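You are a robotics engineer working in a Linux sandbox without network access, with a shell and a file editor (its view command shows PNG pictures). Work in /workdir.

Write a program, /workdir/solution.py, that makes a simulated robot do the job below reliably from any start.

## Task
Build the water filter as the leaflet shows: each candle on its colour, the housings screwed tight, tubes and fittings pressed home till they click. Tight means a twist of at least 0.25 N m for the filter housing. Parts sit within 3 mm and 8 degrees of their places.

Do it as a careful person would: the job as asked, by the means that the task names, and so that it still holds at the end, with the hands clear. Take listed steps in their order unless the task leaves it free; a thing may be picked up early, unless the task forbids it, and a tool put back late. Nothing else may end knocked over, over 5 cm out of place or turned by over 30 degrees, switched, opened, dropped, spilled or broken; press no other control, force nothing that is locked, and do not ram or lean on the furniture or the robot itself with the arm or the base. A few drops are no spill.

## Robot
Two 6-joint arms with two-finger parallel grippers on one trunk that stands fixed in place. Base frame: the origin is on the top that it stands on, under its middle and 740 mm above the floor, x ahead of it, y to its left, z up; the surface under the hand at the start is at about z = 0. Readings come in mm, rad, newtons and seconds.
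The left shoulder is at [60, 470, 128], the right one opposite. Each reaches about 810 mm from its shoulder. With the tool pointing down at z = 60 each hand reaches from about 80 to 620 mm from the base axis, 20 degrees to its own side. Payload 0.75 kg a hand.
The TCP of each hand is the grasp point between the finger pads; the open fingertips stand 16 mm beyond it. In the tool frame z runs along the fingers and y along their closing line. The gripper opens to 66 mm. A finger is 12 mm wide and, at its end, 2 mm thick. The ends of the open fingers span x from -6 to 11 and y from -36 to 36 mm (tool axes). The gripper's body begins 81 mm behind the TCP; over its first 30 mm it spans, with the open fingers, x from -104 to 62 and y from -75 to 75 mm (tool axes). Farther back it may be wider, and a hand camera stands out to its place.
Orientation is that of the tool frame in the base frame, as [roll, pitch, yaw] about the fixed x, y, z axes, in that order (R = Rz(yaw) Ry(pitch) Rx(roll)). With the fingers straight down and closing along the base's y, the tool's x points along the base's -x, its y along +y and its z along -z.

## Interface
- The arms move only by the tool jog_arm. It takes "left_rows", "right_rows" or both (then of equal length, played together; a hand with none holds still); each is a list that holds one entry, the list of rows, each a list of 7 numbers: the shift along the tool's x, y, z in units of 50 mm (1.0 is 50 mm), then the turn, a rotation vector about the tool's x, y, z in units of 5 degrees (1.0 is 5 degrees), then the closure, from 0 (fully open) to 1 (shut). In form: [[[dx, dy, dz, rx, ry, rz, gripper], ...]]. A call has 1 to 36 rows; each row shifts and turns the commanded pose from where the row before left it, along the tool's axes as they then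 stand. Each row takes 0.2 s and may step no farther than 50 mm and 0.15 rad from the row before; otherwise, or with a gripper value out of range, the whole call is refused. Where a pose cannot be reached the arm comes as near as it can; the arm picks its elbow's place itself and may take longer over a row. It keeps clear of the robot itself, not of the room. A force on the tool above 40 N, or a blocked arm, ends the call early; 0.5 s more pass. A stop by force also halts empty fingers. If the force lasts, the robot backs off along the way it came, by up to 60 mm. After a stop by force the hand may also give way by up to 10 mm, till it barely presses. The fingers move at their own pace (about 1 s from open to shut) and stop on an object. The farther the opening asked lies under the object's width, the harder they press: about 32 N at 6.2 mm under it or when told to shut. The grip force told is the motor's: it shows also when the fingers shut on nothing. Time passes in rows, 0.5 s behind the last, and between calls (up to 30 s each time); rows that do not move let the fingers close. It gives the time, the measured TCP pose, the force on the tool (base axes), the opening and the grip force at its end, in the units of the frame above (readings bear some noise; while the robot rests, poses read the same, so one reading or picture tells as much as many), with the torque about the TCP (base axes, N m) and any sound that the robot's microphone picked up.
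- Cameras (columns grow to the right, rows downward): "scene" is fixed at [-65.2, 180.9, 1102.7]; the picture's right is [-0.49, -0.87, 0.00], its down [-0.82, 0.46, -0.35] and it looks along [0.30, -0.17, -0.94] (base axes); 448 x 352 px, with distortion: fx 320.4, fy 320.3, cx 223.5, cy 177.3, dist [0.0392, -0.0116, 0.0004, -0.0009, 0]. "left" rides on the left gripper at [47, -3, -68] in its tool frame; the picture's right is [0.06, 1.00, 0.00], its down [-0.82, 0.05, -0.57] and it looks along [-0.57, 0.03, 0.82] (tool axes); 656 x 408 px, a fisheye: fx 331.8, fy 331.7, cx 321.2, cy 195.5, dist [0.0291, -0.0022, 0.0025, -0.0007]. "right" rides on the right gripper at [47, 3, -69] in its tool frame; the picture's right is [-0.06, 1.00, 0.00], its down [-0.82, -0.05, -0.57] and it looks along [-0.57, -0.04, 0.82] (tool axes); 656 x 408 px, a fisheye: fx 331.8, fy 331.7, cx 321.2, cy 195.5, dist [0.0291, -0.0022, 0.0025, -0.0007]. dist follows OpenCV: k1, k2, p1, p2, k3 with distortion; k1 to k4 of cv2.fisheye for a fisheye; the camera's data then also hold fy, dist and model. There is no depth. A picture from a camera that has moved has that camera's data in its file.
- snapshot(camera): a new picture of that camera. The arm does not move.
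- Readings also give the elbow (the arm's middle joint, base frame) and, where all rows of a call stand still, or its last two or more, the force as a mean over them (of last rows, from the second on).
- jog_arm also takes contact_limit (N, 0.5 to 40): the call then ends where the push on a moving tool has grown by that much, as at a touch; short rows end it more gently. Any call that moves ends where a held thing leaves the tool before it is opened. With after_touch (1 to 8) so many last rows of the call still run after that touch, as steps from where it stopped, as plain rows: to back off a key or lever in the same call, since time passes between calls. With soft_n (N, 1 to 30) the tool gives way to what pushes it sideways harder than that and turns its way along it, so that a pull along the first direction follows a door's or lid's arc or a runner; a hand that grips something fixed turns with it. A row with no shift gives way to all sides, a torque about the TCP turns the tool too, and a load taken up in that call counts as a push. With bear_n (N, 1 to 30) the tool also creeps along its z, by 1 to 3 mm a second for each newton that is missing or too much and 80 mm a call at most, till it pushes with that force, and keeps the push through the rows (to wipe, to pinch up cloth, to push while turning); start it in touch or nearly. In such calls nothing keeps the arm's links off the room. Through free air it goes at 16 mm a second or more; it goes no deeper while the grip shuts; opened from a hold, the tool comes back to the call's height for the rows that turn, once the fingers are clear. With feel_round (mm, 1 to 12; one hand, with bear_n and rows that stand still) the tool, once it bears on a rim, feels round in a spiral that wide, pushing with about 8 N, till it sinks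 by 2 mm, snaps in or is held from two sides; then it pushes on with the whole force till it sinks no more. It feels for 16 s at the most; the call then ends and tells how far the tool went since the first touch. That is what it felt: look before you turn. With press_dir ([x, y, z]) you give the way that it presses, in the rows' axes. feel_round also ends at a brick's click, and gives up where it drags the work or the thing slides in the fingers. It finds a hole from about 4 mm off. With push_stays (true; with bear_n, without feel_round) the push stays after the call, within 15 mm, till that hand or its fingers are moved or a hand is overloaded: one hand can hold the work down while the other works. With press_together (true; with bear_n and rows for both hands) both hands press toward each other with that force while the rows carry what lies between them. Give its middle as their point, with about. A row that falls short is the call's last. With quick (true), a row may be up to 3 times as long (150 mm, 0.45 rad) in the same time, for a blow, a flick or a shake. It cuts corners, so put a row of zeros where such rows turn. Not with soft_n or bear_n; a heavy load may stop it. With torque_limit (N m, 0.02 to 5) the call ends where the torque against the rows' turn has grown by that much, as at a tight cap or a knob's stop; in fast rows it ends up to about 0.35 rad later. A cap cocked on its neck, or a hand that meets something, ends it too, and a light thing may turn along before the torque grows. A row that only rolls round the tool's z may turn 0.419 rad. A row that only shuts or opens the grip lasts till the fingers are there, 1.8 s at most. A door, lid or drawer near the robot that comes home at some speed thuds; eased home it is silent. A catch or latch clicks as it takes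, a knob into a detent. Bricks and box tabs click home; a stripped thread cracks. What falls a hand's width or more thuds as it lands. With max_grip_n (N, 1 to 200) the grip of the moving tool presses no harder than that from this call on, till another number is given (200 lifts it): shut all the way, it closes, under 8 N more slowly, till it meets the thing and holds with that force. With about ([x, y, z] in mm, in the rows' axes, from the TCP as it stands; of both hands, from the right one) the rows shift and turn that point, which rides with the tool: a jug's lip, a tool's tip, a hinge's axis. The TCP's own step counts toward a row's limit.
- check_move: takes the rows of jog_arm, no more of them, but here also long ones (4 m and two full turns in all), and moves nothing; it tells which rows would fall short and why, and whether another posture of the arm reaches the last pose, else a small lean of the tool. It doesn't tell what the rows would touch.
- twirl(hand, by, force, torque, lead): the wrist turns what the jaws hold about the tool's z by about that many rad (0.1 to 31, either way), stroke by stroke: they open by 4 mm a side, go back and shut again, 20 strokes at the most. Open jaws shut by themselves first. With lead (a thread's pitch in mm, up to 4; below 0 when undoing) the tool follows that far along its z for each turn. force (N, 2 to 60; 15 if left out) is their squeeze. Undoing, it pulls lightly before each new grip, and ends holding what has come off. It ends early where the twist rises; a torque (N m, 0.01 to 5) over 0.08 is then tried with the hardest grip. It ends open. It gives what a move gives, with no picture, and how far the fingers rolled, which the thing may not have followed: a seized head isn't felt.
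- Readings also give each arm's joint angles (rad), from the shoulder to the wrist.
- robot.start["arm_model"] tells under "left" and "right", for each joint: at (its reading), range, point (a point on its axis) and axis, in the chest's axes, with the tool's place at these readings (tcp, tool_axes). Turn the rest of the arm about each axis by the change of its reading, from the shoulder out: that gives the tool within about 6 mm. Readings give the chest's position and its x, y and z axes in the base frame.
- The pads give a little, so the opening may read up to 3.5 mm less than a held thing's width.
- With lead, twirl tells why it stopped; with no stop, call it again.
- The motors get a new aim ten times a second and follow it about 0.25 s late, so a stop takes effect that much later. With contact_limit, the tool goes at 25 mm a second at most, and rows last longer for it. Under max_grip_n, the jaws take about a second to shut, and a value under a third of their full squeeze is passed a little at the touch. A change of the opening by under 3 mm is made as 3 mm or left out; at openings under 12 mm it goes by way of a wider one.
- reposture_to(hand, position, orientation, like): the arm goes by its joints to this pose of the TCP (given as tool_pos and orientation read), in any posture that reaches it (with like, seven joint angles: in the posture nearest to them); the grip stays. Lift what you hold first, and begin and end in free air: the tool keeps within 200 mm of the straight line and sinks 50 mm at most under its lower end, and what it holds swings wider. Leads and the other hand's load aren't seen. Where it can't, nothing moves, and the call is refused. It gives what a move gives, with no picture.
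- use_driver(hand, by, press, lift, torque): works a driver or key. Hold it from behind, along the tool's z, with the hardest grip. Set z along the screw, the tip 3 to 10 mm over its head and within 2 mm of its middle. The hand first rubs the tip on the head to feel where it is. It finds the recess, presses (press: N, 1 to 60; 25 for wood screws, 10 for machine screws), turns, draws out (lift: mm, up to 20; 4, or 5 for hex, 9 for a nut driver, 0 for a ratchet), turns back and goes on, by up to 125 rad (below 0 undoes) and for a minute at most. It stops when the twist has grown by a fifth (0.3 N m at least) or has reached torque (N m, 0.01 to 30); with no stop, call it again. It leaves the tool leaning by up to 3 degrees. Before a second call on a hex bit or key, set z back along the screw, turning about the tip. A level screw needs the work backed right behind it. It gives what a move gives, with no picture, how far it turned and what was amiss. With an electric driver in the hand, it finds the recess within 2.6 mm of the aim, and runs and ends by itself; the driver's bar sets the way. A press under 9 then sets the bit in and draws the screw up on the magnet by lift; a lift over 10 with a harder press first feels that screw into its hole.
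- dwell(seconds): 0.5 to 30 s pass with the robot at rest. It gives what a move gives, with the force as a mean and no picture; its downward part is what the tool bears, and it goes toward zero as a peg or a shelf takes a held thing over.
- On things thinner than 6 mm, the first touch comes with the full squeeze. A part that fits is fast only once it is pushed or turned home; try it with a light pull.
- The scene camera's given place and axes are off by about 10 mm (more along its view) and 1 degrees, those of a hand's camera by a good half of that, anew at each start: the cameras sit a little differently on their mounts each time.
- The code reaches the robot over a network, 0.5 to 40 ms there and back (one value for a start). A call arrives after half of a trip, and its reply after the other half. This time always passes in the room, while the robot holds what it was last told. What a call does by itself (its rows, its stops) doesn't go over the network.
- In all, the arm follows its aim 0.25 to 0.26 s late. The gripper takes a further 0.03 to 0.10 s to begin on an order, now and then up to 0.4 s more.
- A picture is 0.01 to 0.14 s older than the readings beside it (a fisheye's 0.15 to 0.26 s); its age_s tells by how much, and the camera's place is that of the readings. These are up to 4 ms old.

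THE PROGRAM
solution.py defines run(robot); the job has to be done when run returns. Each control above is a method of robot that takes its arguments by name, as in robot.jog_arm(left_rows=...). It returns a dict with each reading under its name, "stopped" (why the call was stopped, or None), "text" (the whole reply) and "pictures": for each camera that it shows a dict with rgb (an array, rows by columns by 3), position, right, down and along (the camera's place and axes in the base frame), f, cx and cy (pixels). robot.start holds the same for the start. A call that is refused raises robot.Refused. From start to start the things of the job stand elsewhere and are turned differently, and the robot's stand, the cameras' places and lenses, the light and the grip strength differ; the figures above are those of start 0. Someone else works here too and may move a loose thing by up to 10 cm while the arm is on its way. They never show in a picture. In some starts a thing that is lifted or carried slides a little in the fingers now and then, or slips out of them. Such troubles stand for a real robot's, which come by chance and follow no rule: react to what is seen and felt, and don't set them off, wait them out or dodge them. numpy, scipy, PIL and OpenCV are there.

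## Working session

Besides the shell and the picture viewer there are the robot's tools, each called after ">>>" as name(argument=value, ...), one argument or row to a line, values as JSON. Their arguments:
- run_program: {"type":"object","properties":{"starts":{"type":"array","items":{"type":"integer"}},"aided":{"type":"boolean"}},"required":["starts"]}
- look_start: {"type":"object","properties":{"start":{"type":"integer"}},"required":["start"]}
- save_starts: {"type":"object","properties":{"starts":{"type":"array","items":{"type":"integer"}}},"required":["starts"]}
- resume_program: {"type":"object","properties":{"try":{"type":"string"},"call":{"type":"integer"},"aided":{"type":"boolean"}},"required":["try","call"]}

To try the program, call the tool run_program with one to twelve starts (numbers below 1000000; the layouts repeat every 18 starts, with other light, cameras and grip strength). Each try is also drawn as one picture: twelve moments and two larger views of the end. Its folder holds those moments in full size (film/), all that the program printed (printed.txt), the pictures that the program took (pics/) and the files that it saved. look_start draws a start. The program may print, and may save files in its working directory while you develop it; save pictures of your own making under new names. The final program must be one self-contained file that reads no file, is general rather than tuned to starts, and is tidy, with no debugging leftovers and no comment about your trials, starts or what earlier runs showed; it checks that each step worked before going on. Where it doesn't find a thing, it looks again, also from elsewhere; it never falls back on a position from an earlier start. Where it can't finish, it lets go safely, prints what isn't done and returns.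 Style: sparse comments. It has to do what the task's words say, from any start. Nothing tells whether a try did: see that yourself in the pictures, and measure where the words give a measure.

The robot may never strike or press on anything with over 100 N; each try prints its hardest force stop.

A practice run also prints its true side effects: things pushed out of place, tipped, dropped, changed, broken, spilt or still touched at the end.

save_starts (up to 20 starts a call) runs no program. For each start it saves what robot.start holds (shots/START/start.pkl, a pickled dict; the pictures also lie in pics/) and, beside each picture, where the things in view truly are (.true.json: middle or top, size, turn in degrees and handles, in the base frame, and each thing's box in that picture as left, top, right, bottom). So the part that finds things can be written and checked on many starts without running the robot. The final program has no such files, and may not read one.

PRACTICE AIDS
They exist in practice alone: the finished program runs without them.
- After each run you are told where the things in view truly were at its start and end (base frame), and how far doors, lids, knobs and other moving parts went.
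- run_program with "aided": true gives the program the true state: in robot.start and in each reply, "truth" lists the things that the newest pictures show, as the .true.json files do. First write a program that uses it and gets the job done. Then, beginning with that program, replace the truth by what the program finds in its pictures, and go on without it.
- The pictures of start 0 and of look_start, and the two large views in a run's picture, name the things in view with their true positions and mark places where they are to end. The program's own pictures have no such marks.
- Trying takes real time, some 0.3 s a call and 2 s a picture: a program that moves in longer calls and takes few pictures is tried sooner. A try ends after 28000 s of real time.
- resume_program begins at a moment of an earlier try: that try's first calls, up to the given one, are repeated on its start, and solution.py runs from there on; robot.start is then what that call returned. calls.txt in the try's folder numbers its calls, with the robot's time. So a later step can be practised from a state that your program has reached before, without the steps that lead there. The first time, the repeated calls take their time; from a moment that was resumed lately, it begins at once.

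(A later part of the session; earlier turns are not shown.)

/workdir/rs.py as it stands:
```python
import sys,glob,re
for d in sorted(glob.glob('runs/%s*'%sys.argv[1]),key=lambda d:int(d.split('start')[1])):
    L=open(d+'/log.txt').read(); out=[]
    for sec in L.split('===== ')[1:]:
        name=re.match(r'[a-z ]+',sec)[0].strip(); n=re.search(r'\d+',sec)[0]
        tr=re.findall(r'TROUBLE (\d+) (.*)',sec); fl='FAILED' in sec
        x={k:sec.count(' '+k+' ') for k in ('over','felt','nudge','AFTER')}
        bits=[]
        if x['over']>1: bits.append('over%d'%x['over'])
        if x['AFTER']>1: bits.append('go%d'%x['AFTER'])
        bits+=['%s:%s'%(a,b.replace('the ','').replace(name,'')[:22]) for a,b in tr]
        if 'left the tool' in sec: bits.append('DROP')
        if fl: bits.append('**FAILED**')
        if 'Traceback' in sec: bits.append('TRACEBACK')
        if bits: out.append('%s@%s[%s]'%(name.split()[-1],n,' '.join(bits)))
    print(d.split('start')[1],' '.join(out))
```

>>> run_program(
  starts=[85,86,87,88,89,90,91,92,93,94,95,96],
  aided=true,
)

```text
start 85: the program ran to its end; ended at 1389 s after 1066 calls; force stops 0; side effects: none; picture: runs/032_start85/film.png
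truly, at the start (base frame, mm): sealing ring middle [207.0, -471.0, 18.0], turned -91.0 degrees; sediment candle middle [385.0, -99.0, 38.0], turned -98.0 degrees; candle bung middle [195.0, -581.0, 14.0], turned -87.0 degrees; sealing ring middle [295.0, -472.0, 18.0], turned -91.0 degrees; carbon candle middle [456.0, -93.0, 38.0], turned -85.0 degrees; candle bung middle [253.0, -577.0, 14.0], turned -87.0 degrees; sealing ring middle [383.0, -473.0, 18.0], turned -91.0 degrees; mineral candle middle [391.0, -39.0, 38.0], turned -90.0 degrees; candle bung middle [311.0, -574.0, 14.0], turned -87.0 degrees; filter housing middle [419.0, -181.0, 50.0], turned -84.0 degrees; filter housing middle [397.0, -263.0, 50.0], turned -87.0 degrees; filter housing middle [444.0, -358.0, 50.0], turned -117.0 degrees; link tube middle [244.0, 128.0, 32.0], turned -95.0 degrees; link tube middle [294.0, 124.0, 32.0], turned -95.0 degrees; inlet elbow middle [385.0, 100.0, 25.0], turned -95.0 degrees; pressure gauge middle [353.0, 145.0, 26.0], turned -95.0 degrees
truly, at the end (base frame, mm): sealing ring middle [288.0, -89.0, 32.0], turned -58.0 degrees; sediment candle middle [288.0, -89.0, 82.0], turned -96.0 degrees; candle bung middle [289.0, -89.0, 120.0], turned -176.0 degrees; sealing ring middle [291.0, -179.0, 32.0], turned -46.0 degrees; carbon candle middle [292.0, -179.0, 82.0], turned -83.0 degrees; candle bung middle [292.0, -179.0, 120.0], turned -54.0 degrees; sealing ring middle [295.0, -269.0, 32.0], turned -38.0 degrees; mineral candle middle [296.0, -268.0, 82.0], turned -106.0 degrees; candle bung middle [296.0, -269.0, 120.0], turned -111.0 degrees; filter housing middle [295.0, -269.0, 84.0], turned -88.0 degrees; filter housing middle [292.0, -179.0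, 84.0], turned -79.0 degrees; filter housing middle [288.0, -89.0, 84.0], turned -83.0 degrees; link tube middle [227.0, -227.0, 57.0], turned -88.0 degrees; link tube middle [223.0, -137.0, 57.0], turned -87.0 degrees; inlet elbow middle [286.0, -24.0, 51.0], turned -88.0 degrees; pressure gauge middle [220.0, -62.0, 51.0], turned -87.0 degrees

start 86: the program ran to its end; ended at 1203 s after 925 calls; force stops 0; side effects: none; picture: runs/032_start86/film.png
truly, at the start (base frame, mm): sealing ring middle [361.0, -456.0, 18.0], turned -86.0 degrees; sediment candle middle [405.0, -112.0, 38.0], turned -89.0 degrees; candle bung middle [199.0, -556.0, 14.0], turned -90.0 degrees; sealing ring middle [448.0, -449.0, 18.0], turned -86.0 degrees; carbon candle middle [446.0, -37.0, 38.0], turned -56.0 degrees; candle bung middle [257.0, -556.0, 14.0], turned -90.0 degrees; sealing ring middle [536.0, -443.0, 18.0], turned -86.0 degrees; mineral candle middle [460.0, -101.0, 38.0], turned -77.0 degrees; candle bung middle [315.0, -557.0, 14.0], turned -90.0 degrees; filter housing middle [412.0, -184.0, 50.0], turned -108.0 degrees; filter housing middle [436.0, -280.0, 50.0], turned -101.0 degrees; filter housing middle [440.0, -359.0, 50.0], turned -89.0 degrees; link tube middle [122.0, 101.0, 32.0], turned -95.0 degrees; link tube middle [171.0, 96.0, 32.0], turned -95.0 degrees; inlet elbow middle [263.0, 72.0, 25.0], turned -95.0 degrees; pressure gauge middle [230.0, 117.0, 26.0], turned -95.0 degrees
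truly, at the end (base frame, mm): sealing ring middle [313.0, -86.0, 32.0], turned -31.0 degrees; sediment candle middle [313.0, -85.0, 82.0], turned -91.0 degrees; candle bung middle [313.0, -86.0, 120.0], turned -169.0 degrees; sealing ring middle [314.0, -176.0, 32.0], turned -46.0 degrees; carbon candle middle [314.0, -175.0, 82.0], turned -70.0 degrees; candle bung middle [315.0, -174.0, 120.0], turned -119.0 degrees; sealing ring middle [315.0, -265.0, 32.0], turned -81.0 degrees; mineral candle middle [315.0, -265.0, 82.0], turned -74.0 degrees; candle bung middle [315.0, -266.0, 120.0], turned -116.0 degrees; filter housing middle [315.0, -266.0, 84.0], turned -95.0 degrees; filter housing middle [314.0, -176.0, 84.0], turned -82.0 degrees; filter housing middle [314.0, -86.0, 84.0], turned -92.0 degrees; link tube middle [248.0, -221.0, 57.0], turned 91.0 degrees; link tube middle [247.0, -132.0, 57.0], turned -90.0 degrees; inlet elbow middle [313.0, -21.0, 51.0], turned -89.0 degrees; pressure gauge middle [246.0, -56.0, 51.0], turned -91.0 degrees

start 87: the program ran to its end; ended at 1584 s after 1129 calls; force stops 1, the hardest at 50 N; side effects: none; picture: runs/032_start87/film.png
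truly, at the start (base frame, mm): sealing ring middle [284.0, -464.0, 18.0], turned -85.0 degrees; sediment candle middle [392.0, -55.0, 38.0], turned -88.0 degrees; candle bung middle [173.0, -570.0, 14.0], turned -85.0 degrees; sealing ring middle [371.0, -456.0, 18.0], turned -85.0 degrees; carbon candle middle [458.0, 14.0, 38.0], turned -79.0 degrees; candle bung middle [231.0, -565.0, 14.0], turned -85.0 degrees; sealing ring middle [459.0, -447.0, 18.0], turned -85.0 degrees; mineral candle middle [453.0, -42.0, 38.0], turned -90.0 degrees; candle bung middle [288.0, -560.0, 14.0], turned -85.0 degrees; filter housing middle [404.0, -180.0, 50.0], turned -85.0 degrees; filter housing middle [415.0, -257.0, 50.0], turned -97.0 degrees; filter housing middle [457.0, -345.0, 50.0], turned -74.0 degrees; link tube middle [260.0, 119.0, 32.0], turned -87.0 degrees; link tube middle [310.0, 121.0, 32.0], turned -87.0 degrees; inlet elbow middle [404.0, 109.0, 25.0], turned -87.0 degrees; pressure gauge middle [366.0, 150.0, 26.0], turned -87.0 degrees
truly, at the end (base frame, mm): sealing ring middle [304.0, -92.0, 32.0], turned -42.0 degrees; sediment candle middle [303.0, -93.0, 82.0], turned -124.0 degrees; candle bung middle [304.0, -92.0, 120.0], turned -150.0 degrees; sealing ring middle [311.0, -182.0, 32.0], turned -41.0 degrees; carbon candle middle [311.0, -182.0, 82.0], turned -119.0 degrees; candle bung middle [312.0, -181.0, 120.0], turned -96.0 degrees; sealing ring middle [320.0, -272.0, 32.0], turned -41.0 degrees; mineral candle middle [319.0, -271.0, 82.0], turned -100.0 degrees; candle bung middle [154.0, 56.0, 9.0], turned -8.0 degrees; filter housing middle [320.0, -271.0, 84.0], turned -120.0 degrees; filter housing middle [312.0, -182.0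, 84.0], turned -78.0 degrees; filter housing middle [304.0, -92.0, 84.0], turned -42.0 degrees; link tube middle [249.0, -233.0, 57.0], turned -85.0 degrees; link tube middle [241.0, -144.0, 57.0], turned -85.0 degrees; inlet elbow middle [298.0, -27.0, 51.0], turned -85.0 degrees; pressure gauge middle [234.0, -68.0, 51.0], turned -86.0 degrees

start 88: the program ran to its end; ended at 1141 s after 883 calls; force stops 0; side effects: none; picture: runs/032_start88/film.png
truly, at the start (base frame, mm): sealing ring middle [255.0, -443.0, 18.0], turned -91.0 degrees; sediment candle middle [393.0, -94.0, 38.0], turned -79.0 degrees; candle bung middle [245.0, -544.0, 14.0], turned -95.0 degrees; sealing ring middle [343.0, -444.0, 18.0], turned -91.0 degrees; carbon candle middle [472.0, -22.0, 38.0], turned -93.0 degrees; candle bung middle [303.0, -549.0, 14.0], turned -95.0 degrees; sealing ring middle [431.0, -446.0, 18.0], turned -91.0 degrees; mineral candle middle [405.0, -26.0, 38.0], turned -86.0 degrees; candle bung middle [361.0, -554.0, 14.0], turned -95.0 degrees; filter housing middle [465.0, -173.0, 50.0], turned -92.0 degrees; filter housing middle [482.0, -256.0, 50.0], turned -82.0 degrees; filter housing middle [456.0, -342.0, 50.0], turned -93.0 degrees; link tube middle [277.0, 146.0, 32.0], turned -93.0 degrees; link tube middle [327.0, 144.0, 32.0], turned -93.0 degrees; inlet elbow middle [419.0, 123.0, 25.0], turned -93.0 degrees; pressure gauge middle [385.0, 167.0, 26.0], turned -93.0 degrees
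truly, at the end (base frame, mm): sealing ring middle [316.0, -77.0, 32.0], turned -42.0 degrees; sediment candle middle [316.0, -76.0, 82.0], turned -70.0 degrees; candle bung middle [315.0, -76.0, 120.0], turned 8.0 degrees; sealing ring middle [322.0, -166.0, 32.0], turned -39.0 degrees; carbon candle middle [321.0, -167.0, 82.0], turned -88.0 degrees; candle bung middle [321.0, -167.0, 120.0], turned -79.0 degrees; sealing ring middle [328.0, -256.0, 32.0], turned -59.0 degrees; mineral candle middle [328.0, -256.0, 82.0], turned -112.0 degrees; candle bung middle [329.0, -255.0, 120.0], turned -135.0 degrees; filter housing middle [328.0, -256.0, 84.0], turned -95.0 degrees; filter housing middle [322.0, -166.0, 84.0], turned -68.0 degrees; filter housing middle [316.0, -77.0, 84.0], turned -66.0 degrees; link tube middle [258.0, -216.0, 57.0], turned -86.0 degrees; link tube middle [252.0, -126.0, 57.0], turned -85.0 degrees; inlet elbow middle [312.0, -12.0, 51.0], turned -86.0 degrees; pressure gauge middle [247.0, -51.0, 51.0], turned -88.0 degrees

start 89: the program ran to its end; ended at 1161 s after 863 calls; force stops 0; side effects: none; picture: runs/032_start89/film.png
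truly, at the start (base frame, mm): sealing ring middle [287.0, -469.0, 18.0], turned -91.0 degrees; sediment candle middle [381.0, -118.0, 38.0], turned -94.0 degrees; candle bung middle [228.0, -582.0, 14.0], turned -74.0 degrees; sealing ring middle [375.0, -470.0, 18.0], turned -91.0 degrees; carbon candle middle [280.0, 28.0, 38.0], turned -111.0 degrees; candle bung middle [283.0, -566.0, 14.0], turned -74.0 degrees; sealing ring middle [463.0, -471.0, 18.0], turned -91.0 degrees; mineral candle middle [410.0, -55.0, 38.0], turned -81.0 degrees; candle bung middle [339.0, -550.0, 14.0], turned -74.0 degrees; filter housing middle [405.0, -196.0, 50.0], turned -84.0 degrees; filter housing middle [401.0, -295.0, 50.0], turned -96.0 degrees; filter housing middle [416.0, -381.0, 50.0], turned -88.0 degrees; link tube middle [289.0, 118.0, 32.0], turned -83.0 degrees; link tube middle [339.0, 123.0, 32.0], turned -83.0 degrees; inlet elbow middle [433.0, 118.0, 25.0], turned -83.0 degrees; pressure gauge middle [392.0, 156.0, 26.0], turned -83.0 degrees
truly, at the end (base frame, mm): sealing ring middle [298.0, -92.0, 32.0], turned -45.0 degrees; sediment candle middle [298.0, -91.0, 82.0], turned -110.0 degrees; candle bung middle [298.0, -92.0, 120.0], turned 4.0 degrees; sealing ring middle [302.0, -182.0, 32.0], turned -59.0 degrees; carbon candle middle [301.0, -181.0, 82.0], turned -134.0 degrees; candle bung middle [302.0, -181.0, 120.0], turned -86.0 degrees; sealing ring middle [305.0, -272.0, 32.0], turned -41.0 degrees; mineral candle middle [305.0, -271.0, 82.0], turned -76.0 degrees; candle bung middle [305.0, -270.0, 120.0], turned -102.0 degrees; filter housing middle [302.0, -182.0, 84.0], turned -51.0 degrees; filter housing middle [305.0, -271.0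, 84.0], turned -82.0 degrees; filter housing middle [299.0, -92.0, 84.0], turned -44.0 degrees; link tube middle [237.0, -230.0, 57.0], turned -88.0 degrees; link tube middle [233.0, -140.0, 57.0], turned -88.0 degrees; inlet elbow middle [296.0, -27.0, 51.0], turned -89.0 degrees; pressure gauge middle [231.0, -64.0, 51.0], turned -91.0 degrees

start 90: the program ran to its end; ended at 1153 s after 877 calls; force stops 0; side effects: none; picture: runs/032_start90/film.png
truly, at the start (base frame, mm): sealing ring middle [234.0, -460.0, 18.0], turned -86.0 degrees; sediment candle middle [420.0, -96.0, 38.0], turned -89.0 degrees; candle bung middle [254.0, -550.0, 14.0], turned -95.0 degrees; sealing ring middle [322.0, -454.0, 18.0], turned -86.0 degrees; carbon candle middle [335.0, 37.0, 38.0], turned -95.0 degrees; candle bung middle [312.0, -555.0, 14.0], turned -95.0 degrees; sealing ring middle [410.0, -448.0, 18.0], turned -86.0 degrees; mineral candle middle [388.0, -42.0, 38.0], turned -80.0 degrees; candle bung middle [370.0, -560.0, 14.0], turned -95.0 degrees; filter housing middle [407.0, -197.0, 50.0], turned -83.0 degrees; filter housing middle [408.0, -272.0, 50.0], turned -85.0 degrees; filter housing middle [414.0, -374.0, 50.0], turned -91.0 degrees; link tube middle [216.0, 143.0, 32.0], turned -93.0 degrees; link tube middle [266.0, 140.0, 32.0], turned -93.0 degrees; inlet elbow middle [358.0, 119.0, 25.0], turned -93.0 degrees; pressure gauge middle [324.0, 163.0, 26.0], turned -93.0 degrees
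truly, at the end (base frame, mm): sealing ring middle [306.0, -82.0, 32.0], turned -45.0 degrees; sediment candle middle [306.0, -83.0, 82.0], turned -113.0 degrees; candle bung middle [307.0, -82.0, 120.0], turned -5.0 degrees; sealing ring middle [310.0, -172.0, 32.0], turned -41.0 degrees; carbon candle middle [310.0, -172.0, 82.0], turned -108.0 degrees; candle bung middle [310.0, -171.0, 120.0], turned -97.0 degrees; sealing ring middle [314.0, -262.0, 32.0], turned -91.0 degrees; mineral candle middle [314.0, -262.0, 82.0], turned -92.0 degrees; candle bung middle [314.0, -261.0, 120.0], turned -111.0 degrees; filter housing middle [314.0, -262.0, 84.0], turned -66.0 degrees; filter housing middle [310.0, -172.0, 84.0], turned 119.0 degrees; filter housing middle [306.0, -82.0, 84.0], turned -53.0 degrees; link tube middle [241.0, -131.0, 57.0], turned -88.0 degrees; link tube middle [245.0, -220.0, 57.0], turned -88.0 degrees; inlet elbow middle [303.0, -17.0, 51.0], turned -87.0 degrees; pressure gauge middle [238.0, -55.0, 51.0], turned -87.0 degrees

start 91: the program ran to its end; ended at 1150 s after 892 calls; force stops 0; side effects: none; picture: runs/032_start91/film.png
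truly, at the start (base frame, mm): sealing ring middle [227.0, -451.0, 18.0], turned -86.0 degrees; sediment candle middle [394.0, -105.0, 38.0], turned -78.0 degrees; candle bung middle [178.0, -569.0, 14.0], turned -71.0 degrees; sealing ring middle [315.0, -445.0, 18.0], turned -86.0 degrees; carbon candle middle [457.0, -18.0, 38.0], turned -93.0 degrees; candle bung middle [233.0, -551.0, 14.0], turned -71.0 degrees; sealing ring middle [403.0, -438.0, 18.0], turned -86.0 degrees; mineral candle middle [373.0, -31.0, 38.0], turned -73.0 degrees; candle bung middle [288.0, -532.0, 14.0], turned -71.0 degrees; filter housing middle [425.0, -173.0, 50.0], turned -96.0 degrees; filter housing middle [394.0, -261.0, 50.0], turned -88.0 degrees; filter housing middle [442.0, -354.0, 50.0], turned -91.0 degrees; link tube middle [124.0, 121.0, 32.0], turned -92.0 degrees; link tube middle [174.0, 120.0, 32.0], turned -92.0 degrees; inlet elbow middle [266.0, 100.0, 25.0], turned -92.0 degrees; pressure gauge middle [231.0, 144.0, 26.0], turned -92.0 degrees
truly, at the end (base frame, mm): sealing ring middle [285.0, -83.0, 32.0], turned -28.0 degrees; sediment candle middle [285.0, -82.0, 82.0], turned -95.0 degrees; candle bung middle [285.0, -83.0, 120.0], turned -129.0 degrees; sealing ring middle [289.0, -173.0, 32.0], turned -42.0 degrees; carbon candle middle [289.0, -172.0, 82.0], turned -102.0 degrees; candle bung middle [290.0, -172.0, 120.0], turned -84.0 degrees; sealing ring middle [294.0, -262.0, 32.0], turned -73.0 degrees; mineral candle middle [294.0, -262.0, 82.0], turned -85.0 degrees; candle bung middle [295.0, -262.0, 120.0], turned -76.0 degrees; filter housing middle [294.0, -262.0, 84.0], turned -98.0 degrees; filter housing middle [285.0, -82.0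, 84.0], turned -61.0 degrees; filter housing middle [290.0, -172.0, 84.0], turned -85.0 degrees; link tube middle [225.0, -221.0, 57.0], turned -87.0 degrees; link tube middle [221.0, -131.0, 57.0], turned -87.0 degrees; inlet elbow middle [282.0, -18.0, 51.0], turned -87.0 degrees; pressure gauge middle [217.0, -56.0, 51.0], turned -91.0 degrees

start 92: the program ran to its end; ended at 1186 s after 898 calls; force stops 0; side effects: none; picture: runs/032_start92/film.png
truly, at the start (base frame, mm): sealing ring middle [286.0, -446.0, 18.0], turned -87.0 degrees; sediment candle middle [396.0, -102.0, 38.0], turned -88.0 degrees; candle bung middle [189.0, -528.0, 14.0], turned -90.0 degrees; sealing ring middle [374.0, -441.0, 18.0], turned -87.0 degrees; carbon candle middle [379.0, 38.0, 38.0], turned -84.0 degrees; candle bung middle [247.0, -528.0, 14.0], turned -90.0 degrees; sealing ring middle [462.0, -437.0, 18.0], turned -87.0 degrees; mineral candle middle [372.0, -43.0, 38.0], turned -68.0 degrees; candle bung middle [305.0, -528.0, 14.0], turned -90.0 degrees; filter housing middle [396.0, -170.0, 50.0], turned -101.0 degrees; filter housing middle [400.0, -270.0, 50.0], turned -81.0 degrees; filter housing middle [397.0, -358.0, 50.0], turned -88.0 degrees; link tube middle [117.0, 96.0, 32.0], turned -97.0 degrees; link tube middle [166.0, 90.0, 32.0], turned -97.0 degrees; inlet elbow middle [257.0, 63.0, 25.0], turned -97.0 degrees; pressure gauge middle [226.0, 109.0, 26.0], turned -97.0 degrees
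truly, at the end (base frame, mm): sealing ring middle [285.0, -75.0, 32.0], turned -45.0 degrees; sediment candle middle [285.0, -75.0, 82.0], turned -100.0 degrees; candle bung middle [285.0, -75.0, 120.0], turned 44.0 degrees; sealing ring middle [288.0, -165.0, 32.0], turned -74.0 degrees; carbon candle middle [288.0, -165.0, 82.0], turned -112.0 degrees; candle bung middle [288.0, -164.0, 120.0], turned -103.0 degrees; sealing ring middle [291.0, -254.0, 32.0], turned -55.0 degrees; mineral candle middle [291.0, -254.0, 82.0], turned -69.0 degrees; candle bung middle [291.0, -255.0, 120.0], turned -106.0 degrees; filter housing middle [291.0, -255.0, 84.0], turned -104.0 degrees; filter housing middle [288.0, -165.0, 84.0], turned -69.0 degrees; filter housing middle [285.0, -75.0, 84.0], turned -67.0 degrees; link tube middle [223.0, -212.0, 57.0], turned -88.0 degrees; link tube middle [220.0, -123.0, 57.0], turned -89.0 degrees; inlet elbow middle [283.0, -10.0, 51.0], turned -88.0 degrees; pressure gauge middle [217.0, -47.0, 51.0], turned -88.0 degrees
While clearing away: there is no clear way for the right arm

start 93: the program ran to its end; ended at 1561 s after 1074 calls; force stops 4, the hardest at 61 N; side effects: none; picture: runs/032_start93/film.png
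truly, at the start (base frame, mm): sealing ring middle [233.0, -511.0, 18.0], turned -89.0 degrees; sediment candle middle [367.0, -129.0, 38.0], turned -78.0 degrees; candle bung middle [110.0, -594.0, 14.0], turned -88.0 degrees; sealing ring middle [321.0, -510.0, 18.0], turned -89.0 degrees; carbon candle middle [378.0, 0.0, 38.0], turned -85.0 degrees; candle bung middle [168.0, -592.0, 14.0], turned -88.0 degrees; sealing ring middle [409.0, -508.0, 18.0], turned -89.0 degrees; mineral candle middle [440.0, -130.0, 38.0], turned -69.0 degrees; candle bung middle [226.0, -590.0, 14.0], turned -88.0 degrees; filter housing middle [419.0, -222.0, 50.0], turned -108.0 degrees; filter housing middle [411.0, -320.0, 50.0], turned -66.0 degrees; filter housing middle [406.0, -429.0, 50.0], turned -89.0 degrees; link tube middle [161.0, 108.0, 32.0], turned -88.0 degrees; link tube middle [211.0, 110.0, 32.0], turned -88.0 degrees; inlet elbow middle [304.0, 97.0, 25.0], turned -88.0 degrees; pressure gauge middle [267.0, 138.0, 26.0], turned -88.0 degrees
truly, at the end (base frame, mm): sealing ring middle [274.0, -114.0, 32.0], turned -9.0 degrees; sediment candle middle [274.0, -114.0, 82.0], turned -65.0 degrees; candle bung middle [274.0, -113.0, 120.0], turned -4.0 degrees; sealing ring middle [270.0, -203.0, 32.0], turned -33.0 degrees; carbon candle middle [271.0, -203.0, 82.0], turned -102.0 degrees; candle bung middle [271.0, -203.0, 120.0], turned -91.0 degrees; sealing ring middle [267.0, -293.0, 32.0], turned -36.0 degrees; mineral candle middle [268.0, -293.0, 82.0], turned 86.0 degrees; candle bung middle [267.0, -293.0, 120.0], turned -107.0 degrees; filter housing middle [268.0, -293.0, 84.0], turned -106.0 degrees; filter housing middle [271.0, -203.0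, 84.0], turned -33.0 degrees; filter housing middle [274.0, -114.0, 84.0], turned -68.0 degrees; link tube middle [202.0, -247.0, 57.0], turned -92.0 degrees; link tube middle [205.0, -157.0, 57.0], turned -92.0 degrees; inlet elbow middle [276.0, -49.0, 51.0], turned -93.0 degrees; pressure gauge middle [208.0, -81.0, 51.0], turned -94.0 degrees

start 94: the program ran to its end; ended at 1150 s after 887 calls; force stops 0; side effects: none; picture: runs/032_start94/film.png
truly, at the start (base frame, mm): sealing ring middle [240.0, -451.0, 18.0], turned -97.0 degrees; sediment candle middle [389.0, -117.0, 38.0], turned -97.0 degrees; candle bung middle [164.0, -557.0, 14.0], turned -94.0 degrees; sealing ring middle [328.0, -461.0, 18.0], turned -97.0 degrees; carbon candle middle [378.0, 23.0, 38.0], turned -95.0 degrees; candle bung middle [222.0, -562.0, 14.0], turned -94.0 degrees; sealing ring middle [415.0, -472.0, 18.0], turned -97.0 degrees; mineral candle middle [423.0, -37.0, 38.0], turned -102.0 degrees; candle bung middle [280.0, -566.0, 14.0], turned -94.0 degrees; filter housing middle [408.0, -197.0, 50.0], turned -85.0 degrees; filter housing middle [405.0, -275.0, 50.0], turned -98.0 degrees; filter housing middle [451.0, -357.0, 50.0], turned -88.0 degrees; link tube middle [231.0, 116.0, 32.0], turned -87.0 degrees; link tube middle [281.0, 119.0, 32.0], turned -87.0 degrees; inlet elbow middle [374.0, 107.0, 25.0], turned -87.0 degrees; pressure gauge middle [336.0, 148.0, 26.0], turned -87.0 degrees
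truly, at the end (base frame, mm): sealing ring middle [303.0, -84.0, 32.0], turned -44.0 degrees; sediment candle middle [303.0, -84.0, 82.0], turned -110.0 degrees; candle bung middle [303.0, -83.0, 120.0], turned 175.0 degrees; sealing ring middle [304.0, -174.0, 32.0], turned -43.0 degrees; carbon candle middle [303.0, -174.0, 82.0], turned -92.0 degrees; candle bung middle [303.0, -173.0, 120.0], turned -109.0 degrees; sealing ring middle [304.0, -264.0, 32.0], turned -56.0 degrees; mineral candle middle [303.0, -263.0, 82.0], turned -105.0 degrees; candle bung middle [304.0, -263.0, 120.0], turned -125.0 degrees; filter housing middle [303.0, -264.0, 84.0], turned -71.0 degrees; filter housing middle [303.0, -84.0, 84.0], turned -89.0 degrees; filter housing middle [303.0, -174.0, 84.0], turned -61.0 degrees; link tube middle [236.0, -220.0, 57.0], turned -91.0 degrees; link tube middle [236.0, -130.0, 57.0], turned -90.0 degrees; inlet elbow middle [303.0, -19.0, 51.0], turned -89.0 degrees; pressure gauge middle [236.0, -54.0, 51.0], turned -91.0 degrees

start 95: the program ran to its end; ended at 1197 s after 882 calls; force stops 0; side effects: none; picture: runs/032_start95/film.png
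truly, at the start (base frame, mm): sealing ring middle [293.0, -440.0, 18.0], turned -84.0 degrees; sediment candle middle [453.0, -64.0, 38.0], turned -83.0 degrees; candle bung middle [252.0, -543.0, 14.0], turned -72.0 degrees; sealing ring middle [381.0, -430.0, 18.0], turned -84.0 degrees; carbon candle middle [429.0, 81.0, 38.0], turned -58.0 degrees; candle bung middle [307.0, -525.0, 14.0], turned -72.0 degrees; sealing ring middle [468.0, -420.0, 18.0], turned -84.0 degrees; mineral candle middle [437.0, -1.0, 38.0], turned -68.0 degrees; candle bung middle [362.0, -508.0, 14.0], turned -72.0 degrees; filter housing middle [424.0, -158.0, 50.0], turned -69.0 degrees; filter housing middle [467.0, -248.0, 50.0], turned -95.0 degrees; filter housing middle [458.0, -341.0, 50.0], turned -94.0 degrees; link tube middle [285.0, 169.0, 32.0], turned -87.0 degrees; link tube middle [335.0, 171.0, 32.0], turned -87.0 degrees; inlet elbow middle [429.0, 159.0, 25.0], turned -87.0 degrees; pressure gauge middle [391.0, 199.0, 26.0], turned -87.0 degrees
truly, at the end (base frame, mm): sealing ring middle [318.0, -62.0, 32.0], turned -55.0 degrees; sediment candle middle [318.0, -62.0, 82.0], turned -70.0 degrees; candle bung middle [318.0, -62.0, 120.0], turned 175.0 degrees; sealing ring middle [326.0, -152.0, 32.0], turned -39.0 degrees; carbon candle middle [327.0, -152.0, 82.0], turned -82.0 degrees; candle bung middle [328.0, -151.0, 120.0], turned -127.0 degrees; sealing ring middle [335.0, -242.0, 32.0], turned -26.0 degrees; mineral candle middle [336.0, -241.0, 82.0], turned -77.0 degrees; candle bung middle [336.0, -240.0, 120.0], turned -95.0 degrees; filter housing middle [335.0, -241.0, 84.0], turned -45.0 degrees; filter housing middle [327.0, -152.0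, 84.0], turned -76.0 degrees; filter housing middle [318.0, -62.0, 84.0], turned -76.0 degrees; link tube middle [264.0, -203.0, 57.0], turned -85.0 degrees; link tube middle [256.0, -114.0, 57.0], turned -84.0 degrees; inlet elbow middle [312.0, 3.0, 51.0], turned -85.0 degrees; pressure gauge middle [248.0, -39.0, 51.0], turned -86.0 degrees

start 96: the program ran to its end; ended at 1214 s after 934 calls; force stops 0; side effects: none; picture: runs/032_start96/film.png
truly, at the start (base frame, mm): sealing ring middle [277.0, -460.0, 18.0], turned -84.0 degrees; sediment candle middle [381.0, -113.0, 38.0], turned -82.0 degrees; candle bung middle [191.0, -537.0, 14.0], turned -84.0 degrees; sealing ring middle [365.0, -451.0, 18.0], turned -84.0 degrees; carbon candle middle [374.0, 44.0, 38.0], turned -123.0 degrees; candle bung middle [248.0, -531.0, 14.0], turned -84.0 degrees; sealing ring middle [452.0, -443.0, 18.0], turned -84.0 degrees; mineral candle middle [390.0, -42.0, 38.0], turned -73.0 degrees; candle bung middle [306.0, -525.0, 14.0], turned -84.0 degrees; filter housing middle [410.0, -183.0, 50.0], turned -83.0 degrees; filter housing middle [412.0, -263.0, 50.0], turned -90.0 degrees; filter housing middle [417.0, -367.0, 50.0], turned -79.0 degrees; link tube middle [84.0, 80.0, 32.0], turned -91.0 degrees; link tube middle [134.0, 79.0, 32.0], turned -91.0 degrees; inlet elbow middle [227.0, 62.0, 25.0], turned -91.0 degrees; pressure gauge middle [191.0, 104.0, 26.0], turned -91.0 degrees
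truly, at the end (base frame, mm): sealing ring middle [295.0, -81.0, 32.0], turned -9.0 degrees; sediment candle middle [295.0, -81.0, 82.0], turned -90.0 degrees; candle bung middle [294.0, -81.0, 120.0], turned -115.0 degrees; sealing ring middle [301.0, -171.0, 32.0], turned -56.0 degrees; carbon candle middle [301.0, -171.0, 82.0], turned -150.0 degrees; candle bung middle [302.0, -171.0, 120.0], turned -62.0 degrees; sealing ring middle [309.0, -261.0, 32.0], turned -25.0 degrees; mineral candle middle [308.0, -260.0, 82.0], turned -98.0 degrees; candle bung middle [309.0, -260.0, 120.0], turned -99.0 degrees; filter housing middle [309.0, -260.0, 84.0], turned -127.0 degrees; filter housing middle [302.0, -171.0, 84.0], turned -106.0 degrees; filter housing middle [295.0, -81.0, 84.0], turned -35.0 degrees; link tube middle [238.0, -221.0, 57.0], turned -86.0 degrees; link tube middle [232.0, -132.0, 57.0], turned -85.0 degrees; inlet elbow middle [290.0, -16.0, 51.0], turned -85.0 degrees; pressure gauge middle [226.0, -56.0, 51.0], turned -88.0 degrees
```

```bash
cd /workdir; cp -r src src_032; python3 idx.py; OMP_NUM_THREADS=1 python3 rs.py 032 | cut -c1-420; grep -c . /dev/null; grep -H -E "TROUBLE|FAILED|tight way" runs/032_*/log.txt | cut -c10-140
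```

```text
16431
85 ring@61[go8] ring@252[go4] knob@1010[over2 1016: is not where it was]
86 ring@94[go2] ring@147[go3]
87 ring@61[go2] ring@149[go2] bung@414[425: is not in fingers 449:hand does not get to  **FAILED**]
88 ring@98[go2]
89 housing@457[463: is not where it was]
90 ring@126[go2]
91 ring@100[go2]
92 ring@122[go3]
93 ring@126[go3] candle@267[282:right arm was stopped  304:hand does not get to  326:hand does not get to  348:hand does not get to  363: cannot be reached 385:hand does not get to  DROP]
94 ring@131[go2]
95 bung@307[over2] housing@390[over2 425: does not get down to ]
96 ring@61[go4] tube@692[over2]
0
start85/log.txt: TROUBLE 1016 the knob is not where it was
start86/log.txt: tight way -6.442959200203055 898
start87/log.txt: TROUBLE 425 the bung is not in the fingers
start87/log.txt: TROUBLE 449 the hand does not get to the bung
start87/log.txt:FAILED install ('bung',) the bung could not be fitted
start89/log.txt: TROUBLE 463 the housing is not where it was
start91/log.txt: tight way -7.256142896008441 869
start92/log.txt: tight way -6.576971625324883 873
start92/log.txt: tight way -12 897
start93/log.txt: TROUBLE 282 the right arm was stopped on its way
start93/log.txt: TROUBLE 304 the hand does not get to the green candle
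start93/log.txt: TROUBLE 326 the hand does not get to the green candle
start93/log.txt: TROUBLE 348 the hand does not get to the green candle
start93/log.txt: TROUBLE 363 the green candle cannot be reached
start93/log.txt: TROUBLE 385 the hand does not get to the green candle
start93/log.txt: tight way -2.2797622843909267 875
start95/log.txt: TROUBLE 425 the housing does not get down to its thread
```

```bash
cd /workdir && sed -n '/===== bung 414/,/===== housing/p' runs/032_start87/log.txt | cut -c1-190 | head -60; echo; sed -n '/===== green candle 267/,/===== slide/p' runs/032_start93/log.txt | cut -c1-190 | head -80
```

```text
===== bung 414 452.0
 plan right 10 lean 15 from [-0.1  -0.24 -0.97] to [-0.22 -0.13 -0.97] 22.5
 track 420 [ 1.17  1.28 -0.39 -0.   -0.    0.  ] 30 69
 track 423 [-1.48 -0.58 -0.31 -0.01 -0.02 -0.  ] 23 70
 at [-0.73 -0.67 -0.66  0.54  0.1  -0.31] [-0.1  0.6  2.3]
 width 10.4 33.4
 TROUBLE 425 the bung is not in the fingers
 sought 432 26 [array([ 349.85, -563.69,    3.06])]
 lies 441 [ 349.45 -562.07   15.82] 179.9907394328445 -1.1798086559817058 281 370 TRUE [356.0, -558.0] z[0.0, 17.0] tilt 179 yaw 63.0
 relay? inf 98.75472943489916
 plan right 99 lean 160 from [-0.23 -0.26 -0.94] to [-0.26  0.22 -0.94] 22.5
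 track 444 [ 0.89  0.61  0.31 -0.08 -0.04 -0.04] 82 89
 track 447 [ 0.04  0.39  0.37  0.05 -0.12  0.  ] 83 89
   #449 t=509 jog_arm stopped in row 2 (right hand): the force on the tool passed its limit at 50 N (the readings are from after the stop) []
 at [ 0.54  0.28 11.69 -0.77  0.24  0.12] [-2.4  0.   1.8]
 TROUBLE 449 the hand does not get to the bung
 sought 455 26 [array([ 350.19, -564.31,    1.86])]
 lies 464 [ 349.57 -562.04   15.54] 179.99149287976434 -1.465298988794463 302 369 TRUE [356.0, -558.0] z[0.0, 17.0] tilt 179 yaw 63.0
 relay? inf 111.6167997181465
 plan right 112 lean 140 from [-0.46 -0.45 -0.77] to [-0.49  0.42 -0.77] 22.5
 track 467 [ 0.45  1.01 -0.11 -0.04 -0.04 -0.13] 54 93
 track 470 [-0.67 -0.73 -0.08  0.05 -0.02  0.01] 63 94
 at [-0.01 -0.31  0.79 -0.27 -0.13 -0.08] [3.  2.1 5.9]
 width 22.1 32.8
 lay 474 [152.  52.  17.] 179.99999809090409
 hand 478 [ 0.11 -0.09  0.36  0.    1.5   0.01] 43 53
 sought 486 26 [array([159.16,  53.1 ,   5.6 ])]
 lies 495 [158.09  52.48  17.59] 179.99504046665993 0.5866824873987404 294 368 TRUE [158.0, 53.0] z[0.0, 17.0] tilt 180 yaw -18.0
 relay? inf 94.42363534783422
 plan right 94 lean 160 from [ 0.    0.34 -0.94] to [ 0.03  0.34 -0.94] 22.5
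 track 498 [-1.41  0.49  0.16  0.01 -0.01 -0.13] 69 91
 track 501 [-0.29 -0.    0.34 -0.04  0.06 -0.02] 62 92
 at [ 0.64 -0.06  0.26  0.53 -0.12 -0.1 ] [-1.2 -9.8  2. ]
 width 22.1 32.7
 lay 504 [152.  60.  17.] 180.0
 hand 507 [ 0.73 -0.14  2.05  0.01  4.06 -0.01] 61 73
 sought 515 26 [array([155.74,  59.92,   8.18])]
 lies 524 [154.88  60.84  17.83] 179.9973330882644 0.8343309684735635 313 370 TRUE [155.0, 61.0] z[0.0, 17.0] tilt 180 yaw -15.0
 relay? inf 93.98118018408584
 plan right 94 lean 160 from [ 0.04  0.34 -0.94] to [ 0.03  0.34 -0.94] 22.5
 track 527 [-1.31  0.74  0.14  0.01 -0.05 -0.28] 68 91
 track 530 [-0.18  0.03  0.48 -0.    0.01 -0.  ] 65 92
 at [ 0.56 -0.26  0.27 -0.03  0.58 -0.21] [-2.4 -9.   1.3]
 width 22.1 33.0
 lay 533 [152.  56.  17.] 180.0
 hand 536 [-0.76 -0.    1.93  0.03  3.37 -0.03] 59 70
 sought 544 26 [array([155.11,  55.92,   6.26])]
 lies 553 [154.03  55.69  17.37] 179.9940767596375 0.37080947595964125 305 369 TRUE [154.0, 56.0] z[0.0, 17.0] tilt 180 yaw -11.0
 relay? inf 94.12542696969768
 plan right 94 lean 160 from [-0.04  0.34 -0.94] to [ 0.03  0.34 -0.94] 22.5
 track 556 [-1.42  0.86  0.17  0.   -0.   -0.49] 72 91
 track 559 [-0.25 -0.07  0.29 -0.05  0.05  0.01] 56 92
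 at [ 0.9  -0.05  0.53 -0.48  0.52  0.09] [-0.2 -6.7  9.6]
 width 22.1 33.1
 lay 566 [152.  56.  17.] 180.0
 hand 569 [-0.15 -0.09  1.42  0.02  3.46 -0.01] 61 72
 sought 577 26 [array([155.04,  54.82,   8.48])]
 lies 586 [154.31  56.08  17.33] 179.99321119625938 0.33266532869602916 312 371 TRUE [155.0, 57.0] z[0.0, 17.0] tilt 180 yaw -15.0
 relay? inf 94.06130103608558
 plan right 94 lean 160 from [ 0.03  0.34 -0.94] to [ 0.03  0.34 -0.94] 22.5

===== green candle 267 307.4
 plan right 1 lean 10 from [ 0.13  0.13 -0.98] to [ 0.12  0.12 -0.98] 36.5
 track 273 [-0.3  -0.21  0.6   0.08  0.15  0.  ] 126 137
 track 276 [-0.21 -0.25 -0.1  -0.12  0.04 -0.  ] 118 139
 at [ 0.72  0.03 -0.3  -0.11  0.14 -0.15] [-8.2 -7.1 -0.6]
 width 36.6 32.8
   #282 t=325 jog_arm stopped in row 11 (right hand): the held thing left the tool []
 TROUBLE 282 the right arm was stopped on its way
 sought 287 9 [array([ 373.88, -306.92,   19.62])]
 lies 296 [ 387.38 -271.52   19.01] 89.9923896135367 0.5087047662565141 468 513 TRUE [371.0, -300.0] z[-6.0, 44.0] tilt 90 yaw 160.0
 relay? inf 305.0569471163202
 plan right 305 lean 75 from [ 0.62  0.04 -0.78] to [ 0.21 -0.15 -0.97] 36.5
 track 299 [-0.4  -0.27  0.11  0.09 -0.03 -0.41] 83 84
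 track 302 [-0.18 -0.77 -0.45 -0.    0.   -0.06] 72 75
   #304 t=364 jog_arm stopped in row 1 (right hand): the force on the tool passed its limit at 61 N (the readings are from after the stop) []
 at [ 8.5   4.6   8.21 -1.24  1.43  0.76] [0.9 0.  4.1]
 TROUBLE 304 the hand does not get to the green candle
 sought 310 9 [array([ 375.89, -306.55,   17.19])]
 lies 319 [ 389.91 -271.85   18.33] 89.99962985411875 -0.1730950966045839 493 527 TRUE [372.0, -301.0] z[-7.0, 43.0] tilt 90 yaw 159.0
 relay? inf 320.91267037757297
 plan right 321 lean 75 from [ 0.62  0.02 -0.78] to [ 0.36  0.17 -0.92] 36.5
 track 322 [-0.66 -1.14 -0.03  0.08 -0.03 -0.12] 84 85
 track 325 [ 0.22  0.22  0.07  0.08 -0.03 -0.13] 78 79
   #326 t=407 jog_arm stopped in row 1 (right hand): the force on the tool passed its limit at 42 N (the readings are from after the stop) []
 at [ 4.59  4.56  8.76 -0.94  1.17  0.48] [-0.2 -0.6  2.7]
 TROUBLE 326 the hand does not get to the green candle
 sought 332 8 [array([ 377.28, -306.6 ,   16.68])]
 lies 341 [ 361.66 -341.05   18.6 ] 89.99772997767619 0.10400288824965997 493 523 TRUE [373.0, -301.0] z[-7.0, 43.0] tilt 90 yaw 157.0
 relay? inf 339.52194082513046
 plan right 340 lean 90 from [ 0.54 -0.24 -0.81] to [-0. -0. -1.] 36.5
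 track 344 [-0.3  -0.76 -0.23 -0.31  0.14 -0.31] 135 141
 track 347 [ 0.27  0.03  0.29  0.03 -0.01  0.35] 130 134
   #348 t=448 jog_arm stopped in row 2 (right hand): the force on the tool passed its limit at 48 N (the readings are from after the stop) []
 at [ 4.91  3.47 11.95 -0.77  1.08  0.54] [-0.4  0.4  0.4]
 TROUBLE 348 the hand does not get to the green candle
 sought 354 10 [array([ 378.14, -306.55,   18.26])]
 lies 363 [ 392.91 -272.17   18.47] 90.00553530062793 -0.041445026194249834 485 522 TRUE [374.0, -301.0] z[-7.0, 43.0] tilt 90 yaw 158.0
 relay? inf inf
 TROUBLE 363 the green candle cannot be reached
 sought 369 9 [array([ 378.34, -306.37,   16.87])]
 lies 378 [ 393.12 -272.23   18.54] 90.00583620858416 0.03425171434697205 486 517 TRUE [374.0, -301.0] z[-7.0, 43.0] tilt 90 yaw 158.0
 relay? inf 352.42914359677434
 plan right 352 lean 75 from [ 0.62  0.01 -0.78] to [ 0.45  0.44 -0.78] 36.5
 track 381 [-0.82 -1.09 -0.12  0.06 -0.03 -0.17] 85 85
 track 384 [-0.07  0.1  -0.25  0.04 -0.02  0.01] 83 85
   #385 t=523 jog_arm stopped in row 2 (right hand): the force on the tool passed its limit at 41 N (the readings are from after the stop) []
 at [ 5.29  2.49  9.31 -0.41  1.3   0.7 ] [ 1.2  2.4 -0.1]
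 TROUBLE 385 the hand does not get to the green candle
 sought 391 8 [array([ 378.77, -306.26,   16.58])]
 lies 400 [ 363.43 -341.12   18.54] 89.99526749698111 0.042456214259321 490 515 TRUE [375.0, -301.0] z[-7.0, 43.0] tilt 90 yaw 157.0
 relay? inf 373.9602429853336
 plan right 374 lean 75 from [ 0.17 -0.36 -0.92] to [ 0.19  0.34 -0.92] 36.5
 track 403 [-0.53 -0.53 -0.14  0.01 -0.01 -0.17] 85 85
 track 406 [-0.07  0.08 -0.29  0.05 -0.02  0.05] 81 82
 at [ 0.07 -0.23  2.76 -0.65 -0.27 -0.11] [-7.7 -0.7 21.6]
 width 36.6 32.6
 lay 413 [404.41  59.66  18.5 ] 90.0
 hand 416 [ 0.19  0.13 -0.78  0.09 -1.26 -0.89] 70 73
 sought 424 11 [array([406.81,  22.28,  17.6 ])]
 lies 433 [397.25  57.8   17.75] 89.98560406842411 -0.7521761269379574 533 564 TRUE [399.0, 28.0] z[-7.0, 43.0] tilt 90 yaw -164.0
 plan right 12 lean 35 from [-0.22  0.79 -0.57] to [-0.29 -0.5  -0.82] 36.5
 track 436 [ 1.36 -0.1   0.59 -0.38 -0.1  -0.76] 61 70
 track 439 [-0.03 -0.77  0.06 -0.   -0.    0.05] 78 87
 at [-1.21 -0.14  0.52 -0.29  0.16 -0.3 ] [-7.8 -5.8  3. ]
 width 36.3 33.0
 hand 446 [ 0.74 -0.21 -0.07 -0.04 -0.36 -0.03] 55 58
 spare 11.4
 head [-0.41 -0.28  0.32  0.03 -0.06 -0.68] 96 120
 over 447 [-0.23  0.53 14.76  0.16  0.18  0.09] TRUE [270.0, -294.0] z[59.0, 134.0] tilt 179 yaw 88.0
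 in [-0.09 -0.26  8.15 -0.1  -0.15  0.18] [ 1.7 -0.1  3.2]
 in [-0.24  0.38  4.24  0.22 -0.09 -0.19] [1.6 1.4 1.6]
 hand 451 [-0.02 -0.   -0.03 -0.01 -0.11 -0.01] 48 58
 seen [-0.32  0.27  4.05  0.2   0.02 -0.3 ] TRUE [270.0, -293.0] z[48.0, 123.0] tilt 180 yaw 88.0
 down [-0.12 -0.08  2.22 -0.13  0.19 -0.17] [0.3 1.  2.3]
 press 12 [-0.18  0.02  0.02 -0.14  0.08 -0.16] [-2.4 -1.1 11.1]  TRUE [270.0, -294.0] z[44.0, 120.0] tilt 179 yaw 88.0
 press 16 [-0.18  0.02  0.02 -0.14  0.08 -0.16] [ 2.   3.7 15.1]  TRUE [270.0, -293.0] z[44.0, 120.0] tilt 179 yaw 88.0
 press 20 [-0.7  -0.4  -0.39 -0.13  0.25 -0.1 ] [-2.5 -1.4 21.1]  TRUE [270.0, -293.0] z[44.0, 119.0] tilt 180 yaw 88.0
 press 24 [-0.76 -0.4  -0.49 -0.13  0.31 -0.09] [-1.8  0.4 22.9]  TRUE [270.0, -293.0] z[44.0, 119.0] tilt 180 yaw 88.0
 head [-0.42 -0.05  0.3   0.05 -0.03 -0.69] 118 159
 AFTER candle 462 [ 1.69 -0.06 -0.28  0.18 -1.4  -0.01] 52 77 TRUE [270.0, -293.0] z[44.0, 119.0] tilt 180 yaw 86.0 
```

```bash
cd /workdir && cat nw.py; for s in 86 91 92 93; do grep -B6 -A2 "tight way" runs/032_start$s/log.txt | cut -c1-130 | grep -v press; echo; done; ls runs/032_start87/p03[0-9][0-9].pkl runs/032_start87/p04[0-3]*.pkl | cut -c18- | tr '\n' ' '; grep -A8 "===== slide" runs/032_start87/log.txt
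```

```text
import sys
from off import *
J=job('runs/024_start8/s0061.pkl'); R=J.room
side,q,goal,k,parts,w=load(sys.argv[1]); a=getattr(J,side); a.q=q; a.width=w
for p,d in zip(R.parts,parts): vars(p).update(d)
part=R.parts[k] if k is not None else None
print(a.tool[:3,2:].T.ravel(),q,'\n',goal[:3,2:].T.ravel(),a.joints_for(goal))
hand=hand_points(w); posts=R.posts(part)
print('ends',[R.spare(T,hand,posts) for T in (a.tool,goal)])
for over in crossings(a,a.tool,goal):
    Ts=[a.true_pose(q) for q in over]; print(len(over),Ts[0][:3,3],Ts[-1][:3,3],'%.0f %.0f %.0f'%(min(R.spare(T,hand,posts) for T in Ts),min(R.gaps(apply(T@part.hold,part.points()),posts).min() for T in Ts),min(R.elbow_room(a,q) for q in over)))
===== knob 884 1134.4
 plan right 3 lean 25 from [-0.34 -0.24 -0.91] to [ 0.42 -0.07 -0.91] 26
 track 890 [ 1.08  0.41  0.75 -0.01  0.03 -1.8 ] 111 111
 track 893 [-0.04  0.45  0.48 -0.01 -0.01 -0.16] 122 122
 at [ 1.05  0.7  -0.12  0.19  0.1   0.05] [-8.2  0.9  0.9]
 width 25.7 33.0
 tight way -6.442959200203055 898
 hand 903 [ 0.26  0.04  0.12  0.02 -0.19 -0.07] 79 79
 spare 8.4

===== knob 857 1086.9
 plan right 4 lean 25 from [-0.17 -0.39 -0.91] to [ 0.4  -0.13 -0.91] 26
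 track 863 [ 0.97 -2.47 -0.36  0.01 -0.01 -5.07] 123 123
 track 866 [-0.01 -0.15 -0.    0.01 -0.01  0.26] 120 122
 at [ 0.67  0.25  0.01 -0.34  0.16 -0.08] [1.1 0.8 3.1]
 width 25.7 32.8
 tight way -7.256142896008441 869
 hand 874 [-0.21  0.   -0.65 -0.01 -0.56  0.04] 77 77
 spare 4.5

===== knob 860 1121.8
 plan right 4 lean 25 from [-0.13 -0.4  -0.91] to [ 0.4  -0.13 -0.91] 26
 track 867 [ 0.35  0.56  0.24  0.   -0.01 -0.81] 98 98
 track 870 [-0.22 -0.16  0.46  0.01 -0.01  0.7 ] 119 122
 at [ 0.53 -1.16 -0.28  0.08 -0.15 -0.21] [1.8 1.  3. ]
 width 25.9 31.7
 tight way -6.576971625324883 873
 hand 878 [-0.34 -0.17 -0.61 -0.01 -0.07  0.04] 76 80
 spare 4.2
--
   #890 t=1173 jog_arm  ['heard: snap']
 AFTER snap 893 
STATE 894
 tight way -12 897
END 898 1185.7

   #871 t=1253 jog_arm  ['heard: snap']
 AFTER snap 874 TRUE [203.0, -247.0] z[30.0, 85.0] tilt 0 yaw -92.0
STATE 875
===== tube 875 1258.1
 tight way -2.2797622843909267 875
 plan right 5 lean 22 from [ 0.16  0.34 -0.93] to [ 0.16  0.34 -0.93] 9
 track 881 [-0.19  0.13  0.19  0.03  0.06  0.21] 119 129

p0308.pkl p0319.pkl p0323.pkl p0331.pkl p0334.pkl p0341.pkl p0347.pkl p0350.pkl p0359.pkl p0365.pkl p0376.pkl p0380.pkl p0385.pkl p0388.pkl p0395.pkl p0402.pkl p0413.pkl p0417.pkl p0420.pkl p0423.pkl p0432.pkl p0435.pkl p0438.pkl ===== slide 320
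   #325 t=342 check_move  ['every row is in reach']
   #326 t=342 check_move  ['every row is in reach']
   #327 t=342 check_move  ['every row is in reach']
   #328 t=342 check_move  ['every row is in reach']
 efforts {0: inf, 20: np.float64(26.543235643106136), 40: np.float64(23.542627132805833)}
 plan right 6 lean 15 from [-0.13 -0.23 -0.97] to [-0.18 -0.18 -0.97] 22.5
 track 331 [ 0.4  -0.52 -0.49 -0.01  0.01  0.  ] 69 69
 track 334 [-0.05  0.37 -0.07 -0.04 -0.01  0.  ] 69 70
```

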